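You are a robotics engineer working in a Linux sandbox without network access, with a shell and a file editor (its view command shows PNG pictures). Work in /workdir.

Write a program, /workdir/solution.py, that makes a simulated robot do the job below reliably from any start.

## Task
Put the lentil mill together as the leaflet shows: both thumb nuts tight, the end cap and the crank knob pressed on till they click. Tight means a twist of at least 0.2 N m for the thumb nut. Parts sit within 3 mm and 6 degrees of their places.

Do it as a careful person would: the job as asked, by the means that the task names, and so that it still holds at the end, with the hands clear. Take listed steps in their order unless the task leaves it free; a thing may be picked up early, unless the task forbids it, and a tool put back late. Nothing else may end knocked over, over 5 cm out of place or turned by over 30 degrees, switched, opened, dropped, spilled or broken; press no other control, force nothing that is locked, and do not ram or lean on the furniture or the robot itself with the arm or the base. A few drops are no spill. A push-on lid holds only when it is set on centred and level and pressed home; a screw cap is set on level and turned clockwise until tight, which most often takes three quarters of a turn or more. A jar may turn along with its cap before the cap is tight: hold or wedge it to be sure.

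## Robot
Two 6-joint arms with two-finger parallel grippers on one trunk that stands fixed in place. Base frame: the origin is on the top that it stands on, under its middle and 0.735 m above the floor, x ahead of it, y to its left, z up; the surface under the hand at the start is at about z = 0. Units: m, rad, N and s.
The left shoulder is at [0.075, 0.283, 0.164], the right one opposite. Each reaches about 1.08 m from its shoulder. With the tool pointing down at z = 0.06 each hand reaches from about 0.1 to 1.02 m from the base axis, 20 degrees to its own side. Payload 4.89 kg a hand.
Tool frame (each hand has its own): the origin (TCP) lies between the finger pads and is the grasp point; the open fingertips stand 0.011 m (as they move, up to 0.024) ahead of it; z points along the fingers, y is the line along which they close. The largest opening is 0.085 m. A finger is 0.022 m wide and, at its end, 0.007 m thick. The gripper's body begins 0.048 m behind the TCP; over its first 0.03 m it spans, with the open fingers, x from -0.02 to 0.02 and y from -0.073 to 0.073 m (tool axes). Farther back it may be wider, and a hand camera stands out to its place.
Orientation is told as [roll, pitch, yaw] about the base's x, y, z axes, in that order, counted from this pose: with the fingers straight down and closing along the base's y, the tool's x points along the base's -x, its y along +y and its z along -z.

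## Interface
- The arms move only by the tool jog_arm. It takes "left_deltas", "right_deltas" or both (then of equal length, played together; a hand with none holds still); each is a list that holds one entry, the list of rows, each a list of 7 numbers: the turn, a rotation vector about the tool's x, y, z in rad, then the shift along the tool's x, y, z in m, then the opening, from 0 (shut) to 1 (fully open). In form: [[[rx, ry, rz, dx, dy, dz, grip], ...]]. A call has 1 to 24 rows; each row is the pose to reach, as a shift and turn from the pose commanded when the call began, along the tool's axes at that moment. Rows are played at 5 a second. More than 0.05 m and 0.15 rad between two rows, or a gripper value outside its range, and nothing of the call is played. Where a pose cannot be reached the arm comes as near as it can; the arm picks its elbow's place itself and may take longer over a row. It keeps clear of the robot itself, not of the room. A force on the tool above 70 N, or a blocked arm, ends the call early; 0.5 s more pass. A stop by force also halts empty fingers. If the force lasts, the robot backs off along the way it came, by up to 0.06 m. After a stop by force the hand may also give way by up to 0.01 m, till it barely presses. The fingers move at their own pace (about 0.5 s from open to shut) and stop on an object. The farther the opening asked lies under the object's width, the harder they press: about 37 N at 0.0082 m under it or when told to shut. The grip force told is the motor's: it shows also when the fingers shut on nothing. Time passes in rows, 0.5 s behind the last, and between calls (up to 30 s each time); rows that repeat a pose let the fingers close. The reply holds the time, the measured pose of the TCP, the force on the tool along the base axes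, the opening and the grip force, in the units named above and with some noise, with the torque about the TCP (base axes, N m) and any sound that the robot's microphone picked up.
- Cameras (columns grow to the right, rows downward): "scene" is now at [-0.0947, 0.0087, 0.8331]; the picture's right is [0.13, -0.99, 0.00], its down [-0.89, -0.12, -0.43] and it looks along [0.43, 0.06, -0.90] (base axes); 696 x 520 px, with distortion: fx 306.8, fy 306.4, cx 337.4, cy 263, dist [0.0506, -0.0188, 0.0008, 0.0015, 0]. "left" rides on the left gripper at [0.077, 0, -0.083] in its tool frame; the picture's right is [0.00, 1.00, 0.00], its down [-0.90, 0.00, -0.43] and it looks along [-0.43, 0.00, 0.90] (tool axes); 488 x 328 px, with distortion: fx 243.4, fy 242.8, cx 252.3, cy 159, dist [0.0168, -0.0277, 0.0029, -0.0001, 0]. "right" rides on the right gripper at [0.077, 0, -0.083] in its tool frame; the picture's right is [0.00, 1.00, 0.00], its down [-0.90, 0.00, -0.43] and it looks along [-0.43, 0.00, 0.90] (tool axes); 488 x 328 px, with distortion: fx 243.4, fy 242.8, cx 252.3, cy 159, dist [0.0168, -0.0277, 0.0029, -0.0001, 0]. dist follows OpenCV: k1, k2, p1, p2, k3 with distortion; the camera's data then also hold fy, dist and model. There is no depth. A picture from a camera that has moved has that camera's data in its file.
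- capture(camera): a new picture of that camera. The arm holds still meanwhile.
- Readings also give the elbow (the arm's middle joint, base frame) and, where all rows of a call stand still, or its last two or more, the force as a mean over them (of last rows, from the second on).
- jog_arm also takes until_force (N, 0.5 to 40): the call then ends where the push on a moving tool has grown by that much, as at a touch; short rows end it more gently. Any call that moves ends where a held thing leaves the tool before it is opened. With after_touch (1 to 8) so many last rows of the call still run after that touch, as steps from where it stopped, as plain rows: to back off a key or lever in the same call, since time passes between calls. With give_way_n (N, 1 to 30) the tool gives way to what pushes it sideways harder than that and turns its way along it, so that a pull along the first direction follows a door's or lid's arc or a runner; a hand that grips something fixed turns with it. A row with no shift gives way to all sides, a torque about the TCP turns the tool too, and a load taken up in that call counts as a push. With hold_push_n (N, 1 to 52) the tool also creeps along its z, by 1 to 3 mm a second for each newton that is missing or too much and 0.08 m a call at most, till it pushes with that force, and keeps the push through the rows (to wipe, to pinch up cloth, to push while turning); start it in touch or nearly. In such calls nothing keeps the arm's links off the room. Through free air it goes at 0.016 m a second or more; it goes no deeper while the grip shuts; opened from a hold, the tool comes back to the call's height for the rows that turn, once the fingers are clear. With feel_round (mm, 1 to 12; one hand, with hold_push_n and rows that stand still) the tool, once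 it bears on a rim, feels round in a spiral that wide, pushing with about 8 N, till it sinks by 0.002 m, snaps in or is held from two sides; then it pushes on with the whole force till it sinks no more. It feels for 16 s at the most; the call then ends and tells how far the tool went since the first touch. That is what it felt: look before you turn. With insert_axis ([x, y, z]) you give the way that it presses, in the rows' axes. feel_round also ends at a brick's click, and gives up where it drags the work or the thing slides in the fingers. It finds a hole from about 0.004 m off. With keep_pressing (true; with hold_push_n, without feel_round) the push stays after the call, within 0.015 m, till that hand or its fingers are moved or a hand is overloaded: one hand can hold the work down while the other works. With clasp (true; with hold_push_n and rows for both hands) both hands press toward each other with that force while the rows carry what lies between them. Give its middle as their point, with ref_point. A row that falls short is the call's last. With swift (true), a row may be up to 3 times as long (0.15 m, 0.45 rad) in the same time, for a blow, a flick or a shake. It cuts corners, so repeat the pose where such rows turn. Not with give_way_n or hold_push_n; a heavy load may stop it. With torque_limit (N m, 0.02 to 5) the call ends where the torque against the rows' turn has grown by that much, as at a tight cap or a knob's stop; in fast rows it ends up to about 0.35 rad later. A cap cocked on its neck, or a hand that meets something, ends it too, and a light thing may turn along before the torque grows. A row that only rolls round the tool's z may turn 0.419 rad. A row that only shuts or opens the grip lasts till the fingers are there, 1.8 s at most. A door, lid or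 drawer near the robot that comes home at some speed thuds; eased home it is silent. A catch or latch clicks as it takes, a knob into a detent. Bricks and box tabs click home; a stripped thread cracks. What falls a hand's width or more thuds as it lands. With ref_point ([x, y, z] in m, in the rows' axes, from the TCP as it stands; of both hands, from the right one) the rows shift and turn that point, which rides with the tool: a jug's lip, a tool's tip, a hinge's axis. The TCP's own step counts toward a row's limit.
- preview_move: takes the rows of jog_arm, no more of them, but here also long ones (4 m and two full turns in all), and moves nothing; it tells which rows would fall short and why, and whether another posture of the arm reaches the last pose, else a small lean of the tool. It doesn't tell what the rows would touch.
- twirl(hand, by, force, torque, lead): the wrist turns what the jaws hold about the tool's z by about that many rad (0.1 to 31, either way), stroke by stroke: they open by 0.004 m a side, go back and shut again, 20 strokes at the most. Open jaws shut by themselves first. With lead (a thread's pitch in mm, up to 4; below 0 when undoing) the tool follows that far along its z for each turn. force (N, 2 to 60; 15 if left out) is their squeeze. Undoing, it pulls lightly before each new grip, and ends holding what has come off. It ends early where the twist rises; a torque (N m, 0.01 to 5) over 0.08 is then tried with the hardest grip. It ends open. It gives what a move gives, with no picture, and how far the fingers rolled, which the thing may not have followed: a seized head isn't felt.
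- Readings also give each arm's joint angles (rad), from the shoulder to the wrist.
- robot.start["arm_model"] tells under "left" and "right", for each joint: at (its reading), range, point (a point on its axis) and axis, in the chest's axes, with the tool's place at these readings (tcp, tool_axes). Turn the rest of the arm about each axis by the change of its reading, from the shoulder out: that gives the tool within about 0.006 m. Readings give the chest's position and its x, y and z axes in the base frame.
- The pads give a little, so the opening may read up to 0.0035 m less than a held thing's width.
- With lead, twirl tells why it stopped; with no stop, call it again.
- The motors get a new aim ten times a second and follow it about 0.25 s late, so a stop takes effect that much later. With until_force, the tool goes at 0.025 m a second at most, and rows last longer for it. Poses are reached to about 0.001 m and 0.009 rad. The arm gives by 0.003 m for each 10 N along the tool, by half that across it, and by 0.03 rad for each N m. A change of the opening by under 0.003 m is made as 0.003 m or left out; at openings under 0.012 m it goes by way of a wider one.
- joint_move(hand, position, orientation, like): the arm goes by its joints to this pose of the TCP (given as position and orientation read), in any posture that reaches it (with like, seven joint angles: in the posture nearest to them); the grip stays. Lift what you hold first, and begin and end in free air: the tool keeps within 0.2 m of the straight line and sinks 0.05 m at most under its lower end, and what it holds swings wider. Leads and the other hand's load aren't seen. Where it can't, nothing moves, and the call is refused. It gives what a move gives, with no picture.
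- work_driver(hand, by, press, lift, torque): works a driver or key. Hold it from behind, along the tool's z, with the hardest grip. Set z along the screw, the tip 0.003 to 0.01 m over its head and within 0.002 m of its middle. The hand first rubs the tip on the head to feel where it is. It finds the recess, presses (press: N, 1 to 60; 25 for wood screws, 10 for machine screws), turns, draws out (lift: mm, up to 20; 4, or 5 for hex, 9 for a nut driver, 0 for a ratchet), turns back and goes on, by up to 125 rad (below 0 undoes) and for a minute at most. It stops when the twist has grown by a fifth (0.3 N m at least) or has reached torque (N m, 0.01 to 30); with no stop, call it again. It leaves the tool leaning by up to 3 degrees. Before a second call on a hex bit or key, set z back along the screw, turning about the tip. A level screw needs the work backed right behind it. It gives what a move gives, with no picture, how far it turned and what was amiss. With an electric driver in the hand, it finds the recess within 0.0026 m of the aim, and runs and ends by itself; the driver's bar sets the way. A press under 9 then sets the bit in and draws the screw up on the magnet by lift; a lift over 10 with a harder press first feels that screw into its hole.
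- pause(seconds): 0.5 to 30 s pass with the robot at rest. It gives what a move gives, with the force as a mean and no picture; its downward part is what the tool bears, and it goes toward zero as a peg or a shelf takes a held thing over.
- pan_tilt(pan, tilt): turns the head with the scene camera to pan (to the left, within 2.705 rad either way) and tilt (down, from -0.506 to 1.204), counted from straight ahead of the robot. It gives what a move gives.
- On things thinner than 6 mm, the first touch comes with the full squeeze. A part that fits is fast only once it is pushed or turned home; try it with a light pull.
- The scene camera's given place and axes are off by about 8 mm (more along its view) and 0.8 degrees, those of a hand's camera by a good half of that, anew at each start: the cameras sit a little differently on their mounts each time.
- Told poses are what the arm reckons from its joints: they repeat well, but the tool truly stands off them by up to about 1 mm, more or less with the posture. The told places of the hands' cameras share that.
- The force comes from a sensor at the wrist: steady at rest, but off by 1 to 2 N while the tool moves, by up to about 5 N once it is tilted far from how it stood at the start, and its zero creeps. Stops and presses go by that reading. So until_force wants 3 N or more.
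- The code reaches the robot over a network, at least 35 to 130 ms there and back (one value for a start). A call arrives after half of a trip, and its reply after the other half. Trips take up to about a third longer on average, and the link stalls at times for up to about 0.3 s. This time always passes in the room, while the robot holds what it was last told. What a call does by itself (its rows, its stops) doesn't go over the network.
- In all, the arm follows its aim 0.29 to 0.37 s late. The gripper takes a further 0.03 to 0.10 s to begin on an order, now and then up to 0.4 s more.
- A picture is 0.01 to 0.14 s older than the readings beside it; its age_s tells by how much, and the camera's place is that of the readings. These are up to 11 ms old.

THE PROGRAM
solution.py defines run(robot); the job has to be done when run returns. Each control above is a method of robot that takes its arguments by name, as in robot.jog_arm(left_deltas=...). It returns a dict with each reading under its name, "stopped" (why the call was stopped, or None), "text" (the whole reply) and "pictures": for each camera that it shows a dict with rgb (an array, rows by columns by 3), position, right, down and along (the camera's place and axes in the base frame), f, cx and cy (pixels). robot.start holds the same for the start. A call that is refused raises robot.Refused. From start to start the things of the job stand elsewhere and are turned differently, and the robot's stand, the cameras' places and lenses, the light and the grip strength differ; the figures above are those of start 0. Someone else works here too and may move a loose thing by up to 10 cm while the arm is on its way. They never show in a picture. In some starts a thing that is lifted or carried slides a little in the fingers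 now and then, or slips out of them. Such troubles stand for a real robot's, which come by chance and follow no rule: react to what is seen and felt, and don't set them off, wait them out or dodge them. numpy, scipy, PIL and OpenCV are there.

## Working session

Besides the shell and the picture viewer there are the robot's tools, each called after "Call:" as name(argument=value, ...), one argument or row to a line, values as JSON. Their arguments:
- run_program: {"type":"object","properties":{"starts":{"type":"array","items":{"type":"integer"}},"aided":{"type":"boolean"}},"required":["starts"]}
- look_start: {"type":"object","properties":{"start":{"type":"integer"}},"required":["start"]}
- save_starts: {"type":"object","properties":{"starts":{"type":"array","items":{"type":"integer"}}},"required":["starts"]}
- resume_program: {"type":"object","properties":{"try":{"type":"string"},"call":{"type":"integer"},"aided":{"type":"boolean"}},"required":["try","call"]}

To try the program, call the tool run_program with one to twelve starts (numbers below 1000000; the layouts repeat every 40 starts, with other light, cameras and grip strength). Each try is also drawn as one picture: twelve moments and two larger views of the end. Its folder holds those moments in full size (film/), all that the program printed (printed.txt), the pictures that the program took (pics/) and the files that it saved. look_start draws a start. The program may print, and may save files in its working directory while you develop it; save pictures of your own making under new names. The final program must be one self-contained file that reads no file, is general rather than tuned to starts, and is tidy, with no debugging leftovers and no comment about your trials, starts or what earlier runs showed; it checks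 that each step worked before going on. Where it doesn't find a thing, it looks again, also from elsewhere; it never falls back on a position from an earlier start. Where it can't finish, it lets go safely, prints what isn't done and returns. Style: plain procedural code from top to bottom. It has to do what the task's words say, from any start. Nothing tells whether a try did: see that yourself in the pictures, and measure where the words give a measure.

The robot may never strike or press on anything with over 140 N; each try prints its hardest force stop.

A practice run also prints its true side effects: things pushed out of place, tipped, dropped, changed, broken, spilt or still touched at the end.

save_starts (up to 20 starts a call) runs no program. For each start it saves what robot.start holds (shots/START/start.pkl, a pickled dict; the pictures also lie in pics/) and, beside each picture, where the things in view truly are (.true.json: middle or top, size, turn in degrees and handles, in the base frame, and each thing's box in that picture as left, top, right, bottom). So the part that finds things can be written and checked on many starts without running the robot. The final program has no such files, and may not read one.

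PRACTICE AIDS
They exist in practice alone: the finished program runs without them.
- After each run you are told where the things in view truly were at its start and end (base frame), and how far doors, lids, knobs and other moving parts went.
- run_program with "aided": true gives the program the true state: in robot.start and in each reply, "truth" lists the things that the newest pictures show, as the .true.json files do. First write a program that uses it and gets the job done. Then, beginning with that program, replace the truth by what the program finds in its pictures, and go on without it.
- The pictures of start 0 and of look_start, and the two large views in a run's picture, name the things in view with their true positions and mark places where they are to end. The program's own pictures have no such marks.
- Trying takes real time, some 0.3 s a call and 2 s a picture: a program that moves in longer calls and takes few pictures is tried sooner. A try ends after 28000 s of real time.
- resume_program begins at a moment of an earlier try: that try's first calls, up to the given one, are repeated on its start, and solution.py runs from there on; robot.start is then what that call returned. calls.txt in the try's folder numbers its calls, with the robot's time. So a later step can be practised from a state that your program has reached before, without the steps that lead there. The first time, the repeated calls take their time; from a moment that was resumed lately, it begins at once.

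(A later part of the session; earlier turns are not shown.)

```bash
cd /workdir && wc -l dev/*.py && cat /tmp/plan_all.txt | tail -80
```

```text
   102 dev/00_head.py
    92 dev/10_solid.py
    83 dev/11_models.py
     9 dev/12_rest.py
   124 dev/20_arm.py
    81 dev/25_world.py
   165 dev/30_move.py
   247 dev/40_see.py
   171 dev/42_search.py
    90 dev/45_look.py
   130 dev/46_find.py
   115 dev/47_survey.py
   100 dev/50_grasp.py
   146 dev/60_handle.py
   378 dev/70_steps.py
    49 dev/base.py
    19 dev/ex1.py
    28 dev/ex2.py
    21 dev/ex3.py
    10 dev/kin0.py
    55 dev/x_data.py
    35 dev/x_lib.py
    44 dev/x_m0.py
    69 dev/x_m1.py
    24 dev/x_m2.py
     9 dev/x_m3.py
    44 dev/x_m4.py
    29 dev/x_m5.py
    33 dev/x_m6.py
    40 dev/x_m7.py
    21 dev/x_prev.py
     7 dev/x_run.py
     2 dev/x_s.py
    47 dev/x_survey.py
  2619 total
0: [cap r 0>0] [cap r 0>0] [cap r 0>0] [cap r 0>0] [cap r 0>0] press_on knob: there is no way to take hold of the knob
[cap r 0>0] [cap r 0>0] [cap r 0>0] [cap r 0>0] [cap r 0>0] press_on knob: there is no way to take hold of the knob
[cap r 0>0] [cap r 0>0] [cap r 0>0] [cap r 0>0] [cap r 0>0] press_on knob: there is no way to take hold of the knob
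[cap r 0>0] [cap r 0>0] [cap r 0>0] [cap r 0>0] [cap r 0>0] press_on knob: there is no way to take hold of the knob
[cap r 0>0] [cap r 0>0] [cap r 0>0] [cap r 0>0] [cap r 0>0] press_on knob: there is no way to take hold of the knob
[cap r 0>0] [cap r 0>0] [cap r 0>0] [cap r 0>0] [cap r 0>0] press_on knob: there is no way to take hold of the knob
FAILED 199p 1907/420s
1: start_drawer : there is no clear way for the left arm
[cap r 134>90] [cap r 89>90] [cap r 90>90] [cap r 90>90] [cap r 90>90] press_on cap: there is no way to take hold of the cap
[cap r 90>90] 79p 870/61s
2: start_drawer : there is no clear way for the left arm
[nut 2 r 180>70] 64p 698/56s
3: [knob r 90>79] 65p 734/46s
4: [cone l 0>0] [ring l 15>0] [ring l 0>0] [ring l 0>0] [ring l 0>0] start_drawer : there is no way to take hold of the drawer
-sleeve 78p 784/65s
5: [spindle l 0>0] [spindle l 0>0] [spindle l 0>0] [spindle l 0>0] [spindle l 0>0] start_drawer : there is no way to take hold of the drawer
-cone -ring put_on nut 2: there is no clear way for the left arm
put_on nut 2: there is no clear way for the left arm
put_on nut 2: there is no clear way for the left arm
put_on nut 2: there is no clear way for the left arm
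put_on nut 2: there is no clear way for the left arm
put_on nut 2: there is no clear way for the left arm
FAILED clear_hands : there is no clear way for the left arm
clear_hands : there is no clear way for the left arm
clear_hands : there is no clear way for the left arm
clear_hands : there is no clear way for the left arm
clear_hands : there is no clear way for the left arm
clear_hands : there is no clear way for the left arm
43p 460/131s
6: -sleeve 57p 610/78s
7: [nut 1 r 180>70] [cap r 87>90] 68p 769/79s
8: [drawer l 0>0] [drawer l 0>0] [drawer l 0>0] [drawer l 0>0] [drawer l 0>0] start_drawer : there is no way to take hold of the drawer
-nut 2 -nut 2 66p 647/48s
9: start_drawer : there is no clear way for the left arm
61p 630/76s
10: 62p 642/69s
11: -nut 1 -nut 1 -nut 2 -nut 2 -sleeve 43p 358/72s
12: start_drawer : there is no clear way for the left arm
61p 621/70s
13: [cone l 18>90] [cone l 90>90] [cone l 90>90] [cone l 90>90] [cone l 90>90] put_on cone: there is no way to take hold of the cone
put_on cone: neither camera can get a view
put_on cone: neither camera can get a view
put_on cone: neither camera can get a view
put_on cone: neither camera can get a view
put_on cone: neither camera can get a view
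FAILED 25p 288/24s
14: start_drawer : there is no clear way for the left arm
[knob r 90>0] [knob r 0>0] [knob r 0>0] [knob r 0>0] [knob r 0>0] put_on sleeve: there is no way to take hold of the sleeve
put_on sleeve: neither camera can get a view
put_on sleeve: neither camera can get a view
put_on sleeve: neither camera can get a view
put_on sleeve: neither camera can get a view
put_on sleeve: neither camera can get a view
FAILED 63p 727/100s
15: [nut 1 r 0>0] start_drawer : there is no clear way for the right arm
-nut 2 -nut 2 [knob r 79>79] 57p 575/59s
16: start_drawer : there is no clear way for the left arm
put_on sleeve: there is no clear way for the left arm
put_on sleeve: there is no clear way for the left arm
put_on sleeve: there is no clear way for the left arm
put_on sleeve: there is no clear way for the left arm
put_on sleeve: there is no clear way for the left arm
put_on sleeve: there is no clear way for the left arm
FAILED clear_hands : there is no clear way for the left arm
clear_hands : there is no clear way for the left arm
clear_hands : there is no clear way for the left arm
clear_hands : there is no clear way for the left arm
clear_hands : there is no clear way for the left arm
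clear_hands : there is no clear way for the left arm
38p 529/111s
17: 62p 678/53s
```

```bash
cd /workdir && cat dev/70_steps.py
```

```text
# ---------------------------------------------------------------------------------------------
# Fitting parts to the mill
# ---------------------------------------------------------------------------------------------

# How far above its seat a part is clear of the mill, and how far above it the fingers let go.
CLEAR = {"spindle": 0.035, "cone": 0.11, "ring": 0.12, "hopper": 0.095, "nut": 0.03, "sleeve": 0.055,
         "crank": 0.045, "knob": 0.035, "cap": 0.032}
LET_GO = {"cone": 0.005, "nut": 0.0065}
HUB = SEATS["crank"] @ shift(z=0.006)


def dipped(angle):
    """The move, in the body's frame, of the crank as its far end dips."""
    return HUB @ turn("y", angle) @ inverse(HUB)


def seat_of(name):
    """Where a part ends up in the body's frame; the crank hangs a little on the spindle."""
    return dipped(0.07) @ SEATS[name] if name in ("crank", "knob") else SEATS[name]


def study_mill(view):
    """Corrects the pose of the mill from a view; looks for it anew if it is not there."""
    pose, share = refine("body", now.things["body"], [view], [0.002, 0.002, 0.006, 0.002, 0.002, 0.001], (5, 3, 2, 1.5))
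    log("mill", share, step_between(now.things["body"], pose) * 1000)
    if share < 0.3:
        now.mill_lost = True
        raise Failed("the mill is no longer where it was")
    move_mill(pose)


def find_mill():
    for hand in HANDS:
        park(hand)
    spot_body()
    views = body_views(next(hands_for(middle_of("body"))))
    pose, share = refine("body", now.things["body"], views, [1e-4, 1e-4, 0.03, 0.01, 0.01, 0.002], (20, 10, 6, 4, 3, 2, 1.5))
    if share < 0.35:
        raise Failed("the mill is not to be found")
    move_mill(pose)
    now.mill_lost = False


def load_seen(hand, views, starts=((0, 0, 0),)):
    """The pose of the part in a hand as the views show it: it may have slid and turned between the pads."""
    load = now.load[hand]
    pads = tool_pose(hand) @ shift(z=fingertip(load.width) - 0.006)
    local = inverse(pads) @ now.things[load.name]
    fits = [refine(load.name, pads @ nudge([0, angle, 0, x, 0, z]) @ local, views,
                   [0.01, 0.1, 0.03, 0.003, 0.0005, 0.003], (6, 4, 3, 2, 1.5), pads) for angle, x, z in starts]
    pose, share = max(fits, key=lambda fit: fit[1])
    slide = step_between(pads, pose @ inverse(local))
    log("load", load.name, len(views), share, slide * 1000)
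    return pose, share, slide


def watch(hand):
    """Finds how the part lies in a hand with the help of the other hand's camera."""
    load, other = now.load[hand], other_hand(hand)
    views, point, closing = [take_view(hand)], middle_of(load.name), tool_pose(hand)[:3, 1]
    study_mill(views[0])
    if view := look_at(other, point, [0.2, 0.25, 0.3, 0.36], [0.9, 1.15, 1.4],
                       lambda ways, _: 2 * np.abs(np.abs(ways @ closing) - 0.75), skip=[load.name, "spindle"]):
        body, share = refine("body", now.things["body"], [view], [0.002, 0.002, 0.003, 0.001, 0.001, 0.001])
        if share > 0.3:
            view.told = now.things["body"] @ inverse(body) @ view.told
        views.append(view)
        park(other)
    pose, share, _ = load_seen(hand, views, itertools.product((0, -0.25, 0.25), *[(0, -0.005, 0.005)] * 2))
    if share < 0.3:
        raise Failed(f"the {load.name} is not to be seen in the fingers")
    load.in_hand, now.things[load.name] = inverse(tool_pose(hand)) @ pose, pose


def hover(hand, pose):
    """Carries a part to a pose in the body's frame, and makes sure of the mill and of the hold there."""
    travel(hand, carrying(hand, now.things["body"] @ pose))
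    view = take_view(hand)
    study_mill(view)
    _, share, slide = load_seen(hand, [view])
    across = slide[3:] @ [0.78, 0, 0.63]
    if share < 0.3 or abs(slide[1]) > 0.05 or abs(across) > 0.0015 or np.linalg.norm(slide[3:]) > 0.0035:
        watch(hand)


def slide_in(hand, goal, way_out):
    """Moves a part from way_out to a goal, both in the body's frame, and feels about where it sticks."""
    load = now.load[hand]
    back = shift(*unit((way_out - goal)[:3, 3]) * 0.003)
    axis = back[:3, 3] / 0.003
    sides = np.linalg.svd(axis[None])[2][1:]
    feints = [shift(*radius * np.array([math.cos(way), math.sin(way)]) @ sides)
              for radius in (0.0008, 0.0018) for way in np.radians([0, 180, 60, 240, 120, 300])]
    if load.name in ("cone", "crank"):
        feints = [*turn("z", np.radians([6, -6])), *feints[:6], *turn("z", np.radians([12, -12, 18, -18, 24, -24, 30]))]

    def tool_at(pose):
        return carrying(hand, now.things["body"] @ pose)

    def short_by():
        return (inverse(now.things["body"]) @ now.things[load.name] - goal)[:3, 3] @ axis

    def push(feint, depth):
        feel_to(hand, tool_at(shift(*axis * depth) @ feint @ goal), 5, 0.002)
        log("push", load.name, short_by() * 1000, force_on(hand))
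        return short_by() < depth + 0.005

    def line_up(feint, depth):
        if hand_gap(tool_at(goal)[None], load.width, [load.name])[0] < -0.001:
            raise Failed(f"the {load.name} has slid too far in the fingers")
        go_straight(hand, tool_at(shift(*axis * depth) @ feint @ goal), 0.5)

    line_up(np.eye(4), (way_out - goal)[:3, 3] @ axis)
    load.way_out = now.aim[hand]
    if push(np.eye(4), -0.003):
        return
    jog(hand, [tool_at(back @ inverse(now.things["body"]) @ now.things[load.name])])
    watch(hand)
    stuck = max(0.0, short_by() - 0.003)
    for feint in [np.eye(4), *feints]:
        line_up(feint, stuck + 0.003)
        if push(feint, max(-0.003, stuck - 0.009)) and (stuck < 0.006 or push(shift(*feint[:3, 3]), -0.003)):
            return
        if short_by() < stuck - 0.004:
            stuck = short_by()
        line_up(feint, stuck + 0.003)
    raise Failed(f"the {load.name} does not go in")


def note_seated(name, seat):
    now.things[name] = now.things["body"] @ seat
    if name not in now.seated:
        now.seated.append(name)


def is_at(name, seat, hand=None):
    """Whether pictures show a part at a seat: first that of the hand as it stands, then two more."""
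    known, views = now.things.get(name), []
    now.things[name] = now.things["body"] @ seat
    for number in range(3):
        views.append(take_view(hand) if hand and not number else close_up(name, views))
        pose, share = refine(name, now.things[name], views[-2:], [0.03, 0.03, 0.04, 0.001, 0.001, 0.002])
        miss = step_between(now.things[name], pose)
        log("at", name, share, miss * 1000)
        if share > 0.33 and np.linalg.norm(miss[3:]) < 0.003 and np.linalg.norm(miss[:2]) < 0.1:
            return True
    now.things[name] = now.things[name] if known is None else known
    return False


def leave_on(hand, seat):
    """Lets go of a part on the mill and checks that it sits there."""
    name = now.load[hand].name
    back_off(hand, now.load[hand].width)
    if not is_at(name, seat, hand):
        raise Failed(f"the {name} does not sit in its place")
    note_seated(name, seat)


def start_drawer():
    """Sets the drawer half way into its slot."""
    half_in = shift(y=-0.045) @ SEATS["drawer"]
    if now.attempt and is_at("drawer", half_in):
        return note_seated("drawer", half_in)
    for name in loose_parts():
        if name != "drawer" and in_front_of_slot(middle_of(name)[None], model_of(name).radius)[0]:
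            set_aside(name, inspect(name))
    moves = np.array([shift(y=-0.016), shift(y=-0.052)])
    hand, goal = fetch("drawer", shift(z=0.004) @ half_in, moves)
    hover(hand, moves[-1] @ goal)
    slide_in(hand, goal, moves[-1] @ goal)
    feel_to(hand, shift(z=-0.004) @ now.aim[hand], 4)
    leave_on(hand, shift(y=0.003) @ half_in)


def push_drawer():
    """Pushes the drawer home by its knob with the side of the shut fingers."""
    body = now.things["body"]
    knob = inverse(body) @ now.things["drawer"] @ shift(0, -0.0256, 0.024)
    home = -0.05 - 0.0256 - 0.011
    pushers = [shift(0, 0, knob[2, 3]) @ turn("y", slant) @ turn("z", way) @ DOWN @ shift(z=0.009 - fingertip(0))
               for slant in np.radians([0, 20, -20, 40, -40]) for way in (math.pi / 2, -math.pi / 2)]
    for hand in hands_for(middle_of("drawer")):
        for pusher in pushers:
            start, end = body @ shift(y=knob[1, 3] - 0.019) @ pusher, body @ shift(y=home + 0.004) @ pusher
            poses = np.array([start @ shift(z=-APPROACH), start, end, end @ shift(z=-APPROACH)])
            if hand_gap(poses, 0.0, ["drawer"]).min() > 0.002 and arm_gap(hand, poses).min() > 0.003:
                set_grip(hand, 0.0)
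                travel(hand, poses[0])
                feel_to(hand, start, 6, 0.004)
                feel_to(hand, end, 8, 0.003)
                left_out = home - (inverse(body) @ tool_pose(hand))[1, 3]
                log("drawer left out", left_out * 1000)
                note_seated("drawer", shift(y=-max(0.0, left_out)) @ SEATS["drawer"])
                go_straight(hand, body @ shift(0, -0.004, 0) @ inverse(body) @ tool_pose(hand))
                go_straight(hand, now.aim[hand] @ shift(z=-APPROACH))
                if left_out > 0.002:
                    raise Failed("the drawer is not shut")
                return
    raise Failed("neither hand can get at the drawer")


def put_on(name):
    """Sets a part on the mill from above."""
    kind = kind_of(name)
    seat = shift(z=LET_GO["nut"]) @ seat_of(name) if kind == "nut" else seat_of(name)
    if now.attempt and is_at(name, seat):
        return note_seated(name, seat)
    above = LET_GO.get(kind, 0.0)
    moves = np.array([shift(z=share * (CLEAR[kind] - above)) for share in (0.3, 1)])
    hand, goal = fetch(name, shift(z=above) @ SEATS[name], moves)
    hover(hand, moves[-1] @ goal)
    slide_in(hand, shift(z=0.003 * (name == "cone")) @ goal, moves[-1] @ goal)
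    jog(hand, [shift(z=0.0005) @ now.aim[hand]])
    leave_on(hand, seat)


def roll(hand, angle, sink=0.0, **options):
    """Turns the tool about its own axis while it sinks; tells whether a limit ended that."""
    count = math.ceil(abs(angle) / 0.4)
    return play(hand, np.arange(1, count + 1)[:, None] / count * [0, 0, angle, 0, 0, sink], **options)


def tighten(name):
    """Runs a nut down its stud with long strokes of the wrist, then twists it tight."""
    width, turns = MODELS["nut"].grips[0].width, turn("z", np.radians(np.arange(0, 360, 10)))
    grip_pose = SEATS[name] @ shift(z=0.0175 + fingertip(width)) @ DOWN
    for hand in hands_for(middle_of(name)):
        poses = now.things["body"] @ grip_pose @ turns
        spins = joints_for(hand, poses)[0][:, 5]
        if arm_gap(hand, poses[np.abs(spins) < 2.8]).min() > 0:
            break
    else:
        raise Failed(f"neither hand can turn the {name}")
    grip_pose = grip_pose @ turns[np.abs(spins - np.clip(joint_angles(hand)[5], -2.5, 1.0)).argmin()]
    travel(hand, now.things["body"] @ grip_pose @ shift(z=-APPROACH))
    set_grip(hand, jaw_opening(width))
    study_mill(take_view(hand))
    close_in(hand, now.things["body"] @ grip_pose, width)
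    try:
        turned, feed = 0.0, 0.001
        while turned < 32 and not now.attempt:
            angle = min(33 - turned, 2.7 - joint_angles(hand)[5])
            turned += angle
            stiff = roll(hand, angle, feed + angle / (2 * math.pi) * MM, torque_limit=0.15)
            set_grip(hand, width + 0.009)
            roll(hand, (-2.7 if turned < 32 and not stiff else 0.0) - joint_angles(hand)[5], -feed)
            set_grip(hand, width - 0.007)
            feed = 0.0
            if stiff:
                break
        log("turned", turned)
        tight = any("torque" in (record(now.robot.twirl(hand=hand, by=20, force=15, torque=0.3, lead=1.0))["stopped"] or "")
                    for _ in range(3))
    finally:
        now.aim[hand] = tool_pose(hand)
        back_off(hand, width)
    if not tight or not is_at(name, SEATS[name], hand):
        raise Failed(f"the {name} is not tight")
    note_seated(name, SEATS[name])


def crank_seen(views):
    """The pose of the crank in the body's frame, as the views show it."""
    body = now.things["body"]
    fits = [refine("crank", body @ turn("z", angle) @ inverse(body) @ now.things["crank"], views,
                   [0.015, 0.015, 0.1, 0.0005, 0.0005, 0.0005], pivot=body @ HUB) for angle in (0, -0.1, 0.1, -0.25, 0.25)]
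    pose, share = max(fits, key=lambda fit: fit[1])
    log("crank", share, step_between(body @ seat_of("crank"), pose) * 1000)
    if share < 0.25:
        raise Failed("the crank is not to be seen")
    now.things["crank"] = pose
    return inverse(body) @ pose


def press_on(name):
    """Presses the knob or the cap on till it clicks. Under the knob the crank dips, and the hand goes along."""
    now.heard = ""
    moves = np.array([shift(z=0.3 * CLEAR[name]), *[dipped(0.27)] * (name == "knob"), shift(z=CLEAR[name])])
    hand, goal = fetch(name, seat_of(name), moves)
    hover(hand, moves[-1] @ goal)
    if name == "knob":
        goal = crank_seen([take_view(hand)]) @ inverse(seat_of("crank")) @ goal
    slide_in(hand, goal @ shift(z=0.002), goal @ shift(z=CLEAR[name]))
    body, rest = now.things["body"], now.aim[hand]
    pose, path, unloaded = inverse(body) @ now.things[name], [rest], force_on(hand)
    while "snap" not in now.heard and len(path) < 26 and (force_on(hand) - unloaded)[2] < 30:
        dips = name == "knob" and len(path) < 14
        pose = dipped(0.02) @ pose @ shift(z=-0.0005) if dips else pose @ shift(z=-0.0012)
        path.append(carrying(hand, body @ pose))
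        jog(hand, straight(path[-2], path[-1], 0.001)[1:])
        log("press", name, force_on(hand) - unloaded, step_between(body @ goal, now.things[name]) * 1000, now.heard)
    jog(hand, [*path[::-2], rest])
    if "snap" not in now.heard or "pop" in now.heard:
        raise Failed(f"the {name} did not click")
    leave_on(hand, goal)


def point_crank():
    """Turns the crank by its knob till it points along the body, as on the leaflet."""
    for _ in range(3):
        views = [close_up("crank")]
        views.append(close_up("crank", views))
        study_mill(views[-1])
        crank = crank_seen(views)
        note_seated("knob", crank @ inverse(SEATS["crank"]) @ SEATS["knob"])
        if abs(heading(crank)) < 0.025:
            return
        body = now.things["body"]
        swing = body @ turn("z", -heading(crank)) @ inverse(body)
        for hand in hands_for(middle_of("knob")):
            if plan := choose_grasp(hand, "knob", (swing @ now.things["knob"])[None], []):
                grasp = plan[0]
                travel(hand, now.things["knob"] @ grasp.tool @ shift(z=-APPROACH))
                set_grip(hand, jaw_opening(grasp.width))
                close_in(hand, now.things["knob"] @ grasp.tool, grasp.width)
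                feel_to(hand, swing @ now.aim[hand], 10)
                back_off(hand, grasp.width)
                now.things["crank"] = swing @ now.things["crank"]
                break
    raise Failed("the crank does not stay along the body")


# ---------------------------------------------------------------------------------------------
# The job
# ---------------------------------------------------------------------------------------------

def empty_hands():
    for hand in HANDS:
        now.aim[hand] = tool_pose(hand)
        if load := now.load[hand]:
            set_grip(hand, 0.0)
            if now.reading[hand + "_gripper_width"] > load.width - 0.005:
                put_back(hand)
            else:
                back_off(hand, load.width)


def persist(step, *arguments):
    """Tries a step till it works, a few times at most; tells whether it did."""
    for now.attempt in range(6):
        try:
            empty_hands()
            if now.mill_lost:
                find_mill()
            step(*arguments)
            return True
        except (Failed, now.robot.Refused) as trouble:
            print(f"{step.__name__} {' '.join(arguments)}: {trouble}")
    return False


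def clear_hands():
    for hand in HANDS:
        park(hand)


STEPS = [(survey,), (start_drawer,), (push_drawer,), (put_on, "spindle"), (put_on, "cone"), (put_on, "ring"),
         (put_on, "hopper"), (put_on, "nut 1"), (tighten, "nut 1"), (put_on, "nut 2"), (tighten, "nut 2"),
         (put_on, "sleeve"), (put_on, "crank"), (press_on, "knob"), (press_on, "cap"), (point_crank,)]


def begin(robot):
    vars(now).update(
        robot=robot, reading=dict(robot.start), heard="", chance=np.random.default_rng(0), attempt=0,
        opening=dict.fromkeys(HANDS, FULL_OPENING), load=dict.fromkeys(HANDS), parked=set(), things={}, seated=[],
        tint={"scene": np.zeros(2)}, table_middle=0.0, surveyed=False, mill_lost=False)
    now.aim = {hand: tool_pose(hand) for hand in HANDS}


def run(robot):
    begin(robot)
    for number, step in enumerate(STEPS):
        if not persist(*step):
            print("Not done:", ", ".join(" ".join([left.__name__, *names]) for left, *names in STEPS[number:]))
            break
    now.mill_lost = False
    persist(clear_hands)
```

```bash
cd /workdir && cat dev/00_head.py dev/10_solid.py dev/11_models.py dev/12_rest.py
```

```text
"""Assembles the lentil mill: drawer, spindle, cone, ring, hopper, nuts, sleeve, crank, knob, cap.

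Every part is described by a small solid model. The models are matched to the hand cameras'
pictures to find the parts, and they serve as obstacles when grasps and routes are chosen.
Lengths are in metres unless a name or a comment says mm; a pose is a 4 x 4 matrix.
"""
import functools
import itertools
import math
from types import SimpleNamespace

import cv2
import numpy as np
from scipy import ndimage
from scipy.spatial import ConvexHull
from scipy.spatial.transform import Rotation

MM = 0.001
HANDS = ("left", "right")

# What the program knows while it runs.
now = SimpleNamespace()


class Failed(Exception):
    """A step did not work."""


def whim(count):
    """Small random costs that make a step go another way each time that it is tried again."""
    return now.chance.uniform(0, 0.25 * now.attempt, count)


# ---------------------------------------------------------------------------------------------
# Poses
# ---------------------------------------------------------------------------------------------

def shift(x=0.0, y=0.0, z=0.0):
    pose = np.eye(4)
    pose[:3, 3] = x, y, z
    return pose


def turn(axis, angle):
    """The turn about "x", "y" or "z"; an array of angles gives an array of poses."""
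    angle = np.asarray(angle, float)
    i, j = {"x": (1, 2), "y": (2, 0), "z": (0, 1)}[axis]
    pose = np.broadcast_to(np.eye(4), angle.shape + (4, 4)).copy()
    pose[..., i, i] = pose[..., j, j] = np.cos(angle)
    pose[..., j, i] = np.sin(angle)
    pose[..., i, j] = -np.sin(angle)
    return pose


def nudge(step):
    """The pose of a step: a rotation vector and then a shift."""
    pose = shift(*step[3:6])
    pose[:3, :3] = Rotation.from_rotvec(step[:3]).as_matrix()
    return pose


def inverse(pose):
    return np.linalg.inv(pose)


def step_between(start, end):
    """The turn and the shift from one pose to another, in the axes of the first."""
    change = inverse(start) @ end
    return np.r_[Rotation.from_matrix(change[:3, :3]).as_rotvec(), change[:3, 3]]


def apply(pose, points):
    return np.asarray(points) @ pose[:3, :3].T + pose[:3, 3]


def unit(vectors):
    return vectors / (np.linalg.norm(vectors, axis=-1, keepdims=True) + 1e-12)


def wrap(angle, period=2 * math.pi):
    return (angle + period / 2) % period - period / 2


def heading(pose):
    return math.atan2(pose[1, 0], pose[0, 0])


def lean(pose):
    """The angle between a pose's z and the vertical."""
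    return math.acos(min(1.0, max(-1.0, pose[2, 2])))


def straight(start, end, spacing=0.01):
    """Poses along the straight way from start to end, both included."""
    step = step_between(start, end)
    count = max(1, math.ceil(max(np.linalg.norm(step[3:]), 0.2 * np.linalg.norm(step[:3])) / spacing))
    return np.array([start @ nudge(step * k / count) for k in range(count + 1)])


DOWN = turn("y", math.pi)


# ---------------------------------------------------------------------------------------------
# Solid models. Sizes in this section are in mm.
# ---------------------------------------------------------------------------------------------

def circle(radius, x=0.0, y=0.0, sides=24, phase=0.0):
    angles = phase + np.arange(sides) * 2 * math.pi / sides
    return np.c_[x + radius * np.cos(angles), y + radius * np.sin(angles)]


def hexagon(across_flats):
    """A hexagon with two of its flats facing along x."""
    return circle(across_flats / math.sqrt(3), sides=6, phase=math.pi / 6)


def rectangle(x0, x1, y0, y1):
    return np.array([(x0, y0), (x1, y0), (x1, y1), (x0, y1)], float)


def level(outline, z):
    return np.c_[outline, np.full(len(outline), float(z))]


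def prism(outline, z0, z1):
    return np.vstack([level(outline, z0), level(outline, z1)])


def block(x0, x1, y0, y1, z0, z1):
    return prism(rectangle(x0, x1, y0, y1), z0, z1)


def lathe(*profile, x=0.0, y=0.0):
    """A convex solid of revolution through (radius, height) pairs."""
    return np.vstack([level(circle(radius, x, y), z) for radius, z in profile])


def lying(solid):
    """The solid with its y and z exchanged."""
    return solid[:, [0, 2, 1]]


def on_top(outline, z):
    return level(outline, z), (0, 0, 1)


def underneath(outline, z):
    return level(outline, z), (0, 0, -1)


def model(solids, marks=(), spacing=1.5, symmetry=1, reversible=False, rests=(), grips=()):
    """A thing made of convex solids, with marks: outlines on its faces, such as rims of holes.

    It holds points along all edges (with the normals of the two faces that meet there), some points
    inside, the planes of each solid, and a box or cylinder round each solid. Its rests are the ways
    in which it can lie other than upright, each given as a turn (degrees) about x and about y.
    """
    edges, planes, bounds = [], [], []
    for corners in solids:
        hull = ConvexHull(corners)
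        normals = hull.equations[:, :3]
        for face, (triangle, neighbours) in enumerate(zip(hull.simplices, hull.neighbors)):
            for k, neighbour in enumerate(neighbours):
                if neighbour > face and normals[face] @ normals[neighbour] < 0.9999:
                    edges.append((*corners[np.delete(triangle, k)], normals[face], normals[neighbour]))
        planes.append(np.unique(hull.equations.round(4), axis=0) * [1, 1, 1, MM])
        low, high = corners.min(axis=0), corners.max(axis=0)
        middle, half = (low + high) / 2, (high - low) / 2
        reach = np.linalg.norm((corners - middle)[:, :2], axis=1).max()
        is_round = reach < 1.17 * half[:2].min()
        bounds.append((middle * MM, (np.array([reach, reach, half[2]]) if is_round else half) * MM, is_round))
    for outline, normal in marks:
        edges += [(a, b, normal, normal) for a, b in zip(outline, np.roll(outline, 1, axis=0))]
    start, end, first, second = np.array(edges, float).transpose(1, 0, 2)
    length = np.linalg.norm(end - start, axis=1)
    count = np.maximum(1, np.round(length / spacing)).astype(int)
    edge = np.repeat(np.arange(len(count)), count)
    share = np.concatenate([(np.arange(n) + 0.5) / n for n in count])
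    bend = (first * second).sum(axis=1)
    corners = np.vstack(solids) * MM
    middle = (corners.min(axis=0) + corners.max(axis=0)) / 2
    trials = np.random.default_rng(0).uniform(corners.min(axis=0), corners.max(axis=0), (2000, 3))
    inside = trials[np.any([(trials @ p[:, :3].T + p[:, 3]).max(axis=1) < -MM for p in planes], axis=0)][:32]
    rests = [turn("x", x) @ turn("y", y) @ shift(*-middle) for x, y in np.radians([(0, 0), *rests])]
    return SimpleNamespace(
        points=(start[edge] + share[:, None] * (end - start)[edge]) * MM, tangents=unit(end - start)[edge],
        first=first[edge], second=second[edge], sharp=((bend < 0.8) | (bend > 0.9999))[edge],
        lengths=(length / count)[edge] * MM, planes=np.vstack(planes), bounds=bounds,
        plane_starts=np.cumsum([0] + [len(p) for p in planes[:-1]]), solids=[solid * MM for solid in solids],
        corners=corners[ConvexHull(corners).vertices], middle=middle, inside=inside,
        radius=np.linalg.norm(corners - middle, axis=1).max(), symmetry=symmetry, reversible=reversible,
        rests=np.array([shift(z=-apply(rest, corners)[:, 2].min()) @ rest for rest in rests]), grips=grips)


def grip(width, low, high, step, half=0.0, x=0.0, y=0.0, first=0.0):
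    """Where fingers can hold a part: on two sides a width apart, from height low to high.

    They may close along the part's y turned by first plus any multiple of step (degrees). Flat
    sides reach half to either side of (x, y); round ones are touched along a line.
    """
    return SimpleNamespace(width=width * MM, centre=np.array([x, y, (low + high) / 2]) * MM,
                           half=np.array([half, (high - low) / 2]) * MM,
                           turns=np.radians(np.arange(first, first + 360, step)))


# Each frame has z up as assembled. The body's x runs from stud to stud, its y away from the slot.
# The symmetry is the number of turns about z that leave a part as it is (ROUND for any turn).
ROUND = 24
MODELS = {
    "body": model(
        [block(-95, 95, -100, 60, 0, 6), block(-85, 85, -50, 50, 6, 68.4), prism(hexagon(60), 68.4, 76.6),
         *[lathe((7.9, 68.4), (7.9, 94.3), x=x) for x in (-71, 71)],
         *[lathe((3, 94.3), (3, 111.3), x=x) for x in (-71, 71)]],
        [on_top(hexagon(50.7), 76.6), (lying(level(rectangle(-28.6, 28.6, 6, 52.6), -50)), (0, -1, 0))],
        spacing=3),
    "drawer": model(
        [block(-28, 28, 0, 88, 0, 36), block(-30, 30, -6.7, 0, 0, 41.7), lying(lathe((4, -14), (4, -6.7), y=24)),
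         lying(lathe((6.3, -25.6), (7.8, -24.1), (7.8, -15.6), (6.3, -14.1), y=24))],
        [on_top(rectangle(-23.8, 23.8, 4.2, 83.8), 36)], spacing=2.5, rests=[(0, 90), (0, -90), (184, 0)],
        grips=[grip(56, 4, 36, 180, half=14, y=y, first=90) for y in (19, 44)]),
    "spindle": model(
        [lathe((4, 0), (4, 15)), lathe((8, 15), (8, 19)), prism(hexagon(9), 19, 109.3),
         lathe((3.4, 109.3), (3.4, 121), (2.4, 122))], symmetry=6, rests=[(0, 92)],
        grips=[grip(9, z - 12, z + 12, 60, half=2.5, first=30) for z in (95, 65)]),
    "cone": model(
        [lathe((16.5, 0), (16.5, 9.4), (9.7, 23.2))], [on_top(hexagon(9.2), 23.2), underneath(hexagon(9.6), 0)],
        symmetry=6, rests=[(0, 90), (0, 116), (0, 180)], grips=[grip(33, 0, 9.4, 15)]),
    "ring": model(
        [prism(hexagon(50), 0, 26)], [on_top(circle(21.4), 26), underneath(circle(21.4), 0)],
        spacing=2, symmetry=6, reversible=True, rests=[(0, 90)], grips=[grip(50, 10, 26, 60, half=14, first=30)]),
    "hopper": model(
        [prism([(83, 12), (28, 28), (-28, 28), (-83, 12), (-83, -12), (-28, -28), (28, -28), (83, -12)], 0, 5),
         lathe((24.8, 5), (34, 28), (34, 44))],
        [on_top(circle(30.3), 44), on_top(circle(10.8), 44), on_top(circle(7), 44),
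         on_top(circle(3.2, 71, sides=12), 5), on_top(circle(3.2, -71, sides=12), 5)],
        spacing=2.5, symmetry=2, rests=[(78, 0), (180, 0)], grips=[grip(68, 28, 44, 15)]),
    "nut": model(
        [lathe((7, 0), (7, 14.5)), lathe((12.4, 14.5), (12.4, 24), (10.8, 26.5))], [underneath(circle(3.8), 0)],
        symmetry=ROUND, rests=[(0, 70), (0, 90), (0, 180)], grips=[grip(24.6, 14.5, 24.5, 15), grip(14, 0, 12, 15)]),
    "sleeve": model(
        [lathe((9, 0), (9, 12))], [on_top(circle(5.9), 12), underneath(circle(5.9), 0)],
        symmetry=ROUND, reversible=True, rests=[(0, 90)], grips=[grip(18, 0, 12, 15)]),
    "crank": model(
        [lathe((10, 0), (10, 12)), block(0, 75, -5.9, 5.9, 0, 6.8), lathe((9, 0), (9, 7.4), x=75),
         lathe((3.8, 7.4), (3.8, 21), x=75)], [on_top(hexagon(9.5), 12), underneath(hexagon(9.5), 0)],
        rests=[(90, 0), (-90, 0), (0, 186)], grips=[grip(20, 0, 12, 15)]),
    "knob": model(
        [lathe((9, 0), (9.2, 20)), lathe((8.2, 14.2), (13.6, 24), (13.6, 34), (9, 40))], [underneath(circle(4.2), 0)],
        symmetry=ROUND, rests=[(0, 79), (0, 90), (0, 180)], grips=[grip(27, 24, 34, 15)]),
    "cap": model(
        [lathe((8, 0), (8, 16), (5, 19))], [underneath(circle(4), 0)],
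        symmetry=ROUND, rests=[(0, 90), (0, 135), (0, 180)], grips=[grip(16, 0, 16, 15)]),
    "holder": model([lathe((13, 0), (13, 15))], symmetry=ROUND),
    "board": model([block(-135, 135, -150, 150, 0, 10)], spacing=6, symmetry=2),
    "leaflet": model(
        [np.array([(x, y, z) for x in (-210, 210) for y, z in ((0, 0), (134, 265), (193, 0))], float)], spacing=6),
    "clutter": model([block(130, 700, -900, 900, 0, 135),
                      lying(prism([(490, 0), (625, 270), (740, 270), (740, 0)], -900, 900))], spacing=100),
}

# Where each part belongs, in the body's frame.
SEATS = {
    "drawer": shift(0, -0.05, 0.008), "spindle": shift(z=0.0525), "cone": shift(z=0.0715), "ring": shift(z=0.068),
    "hopper": shift(z=0.094), "nut 1": shift(-0.071, 0, 0.099), "nut 2": shift(0.071, 0, 0.099),
    "sleeve": shift(z=0.138), "crank": shift(z=0.15), "knob": shift(0.075, 0, 0.1575), "cap": shift(z=0.162),
}


def kind_of(name):
    """Things of one kind are named by the kind and a number, as "nut 2"."""
    return name.split()[0]


def model_of(name):
    return MODELS[kind_of(name)]


def alike(name, pose):
    """All poses in which a part is as it is at this one."""
    shape = model_of(name)
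    poses = pose @ turn("z", np.arange(shape.symmetry) * 2 * math.pi / shape.symmetry)
    if shape.reversible:
        poses = np.concatenate([poses, poses @ shift(z=2 * shape.middle[2]) @ turn("x", math.pi)])
    return poses
```

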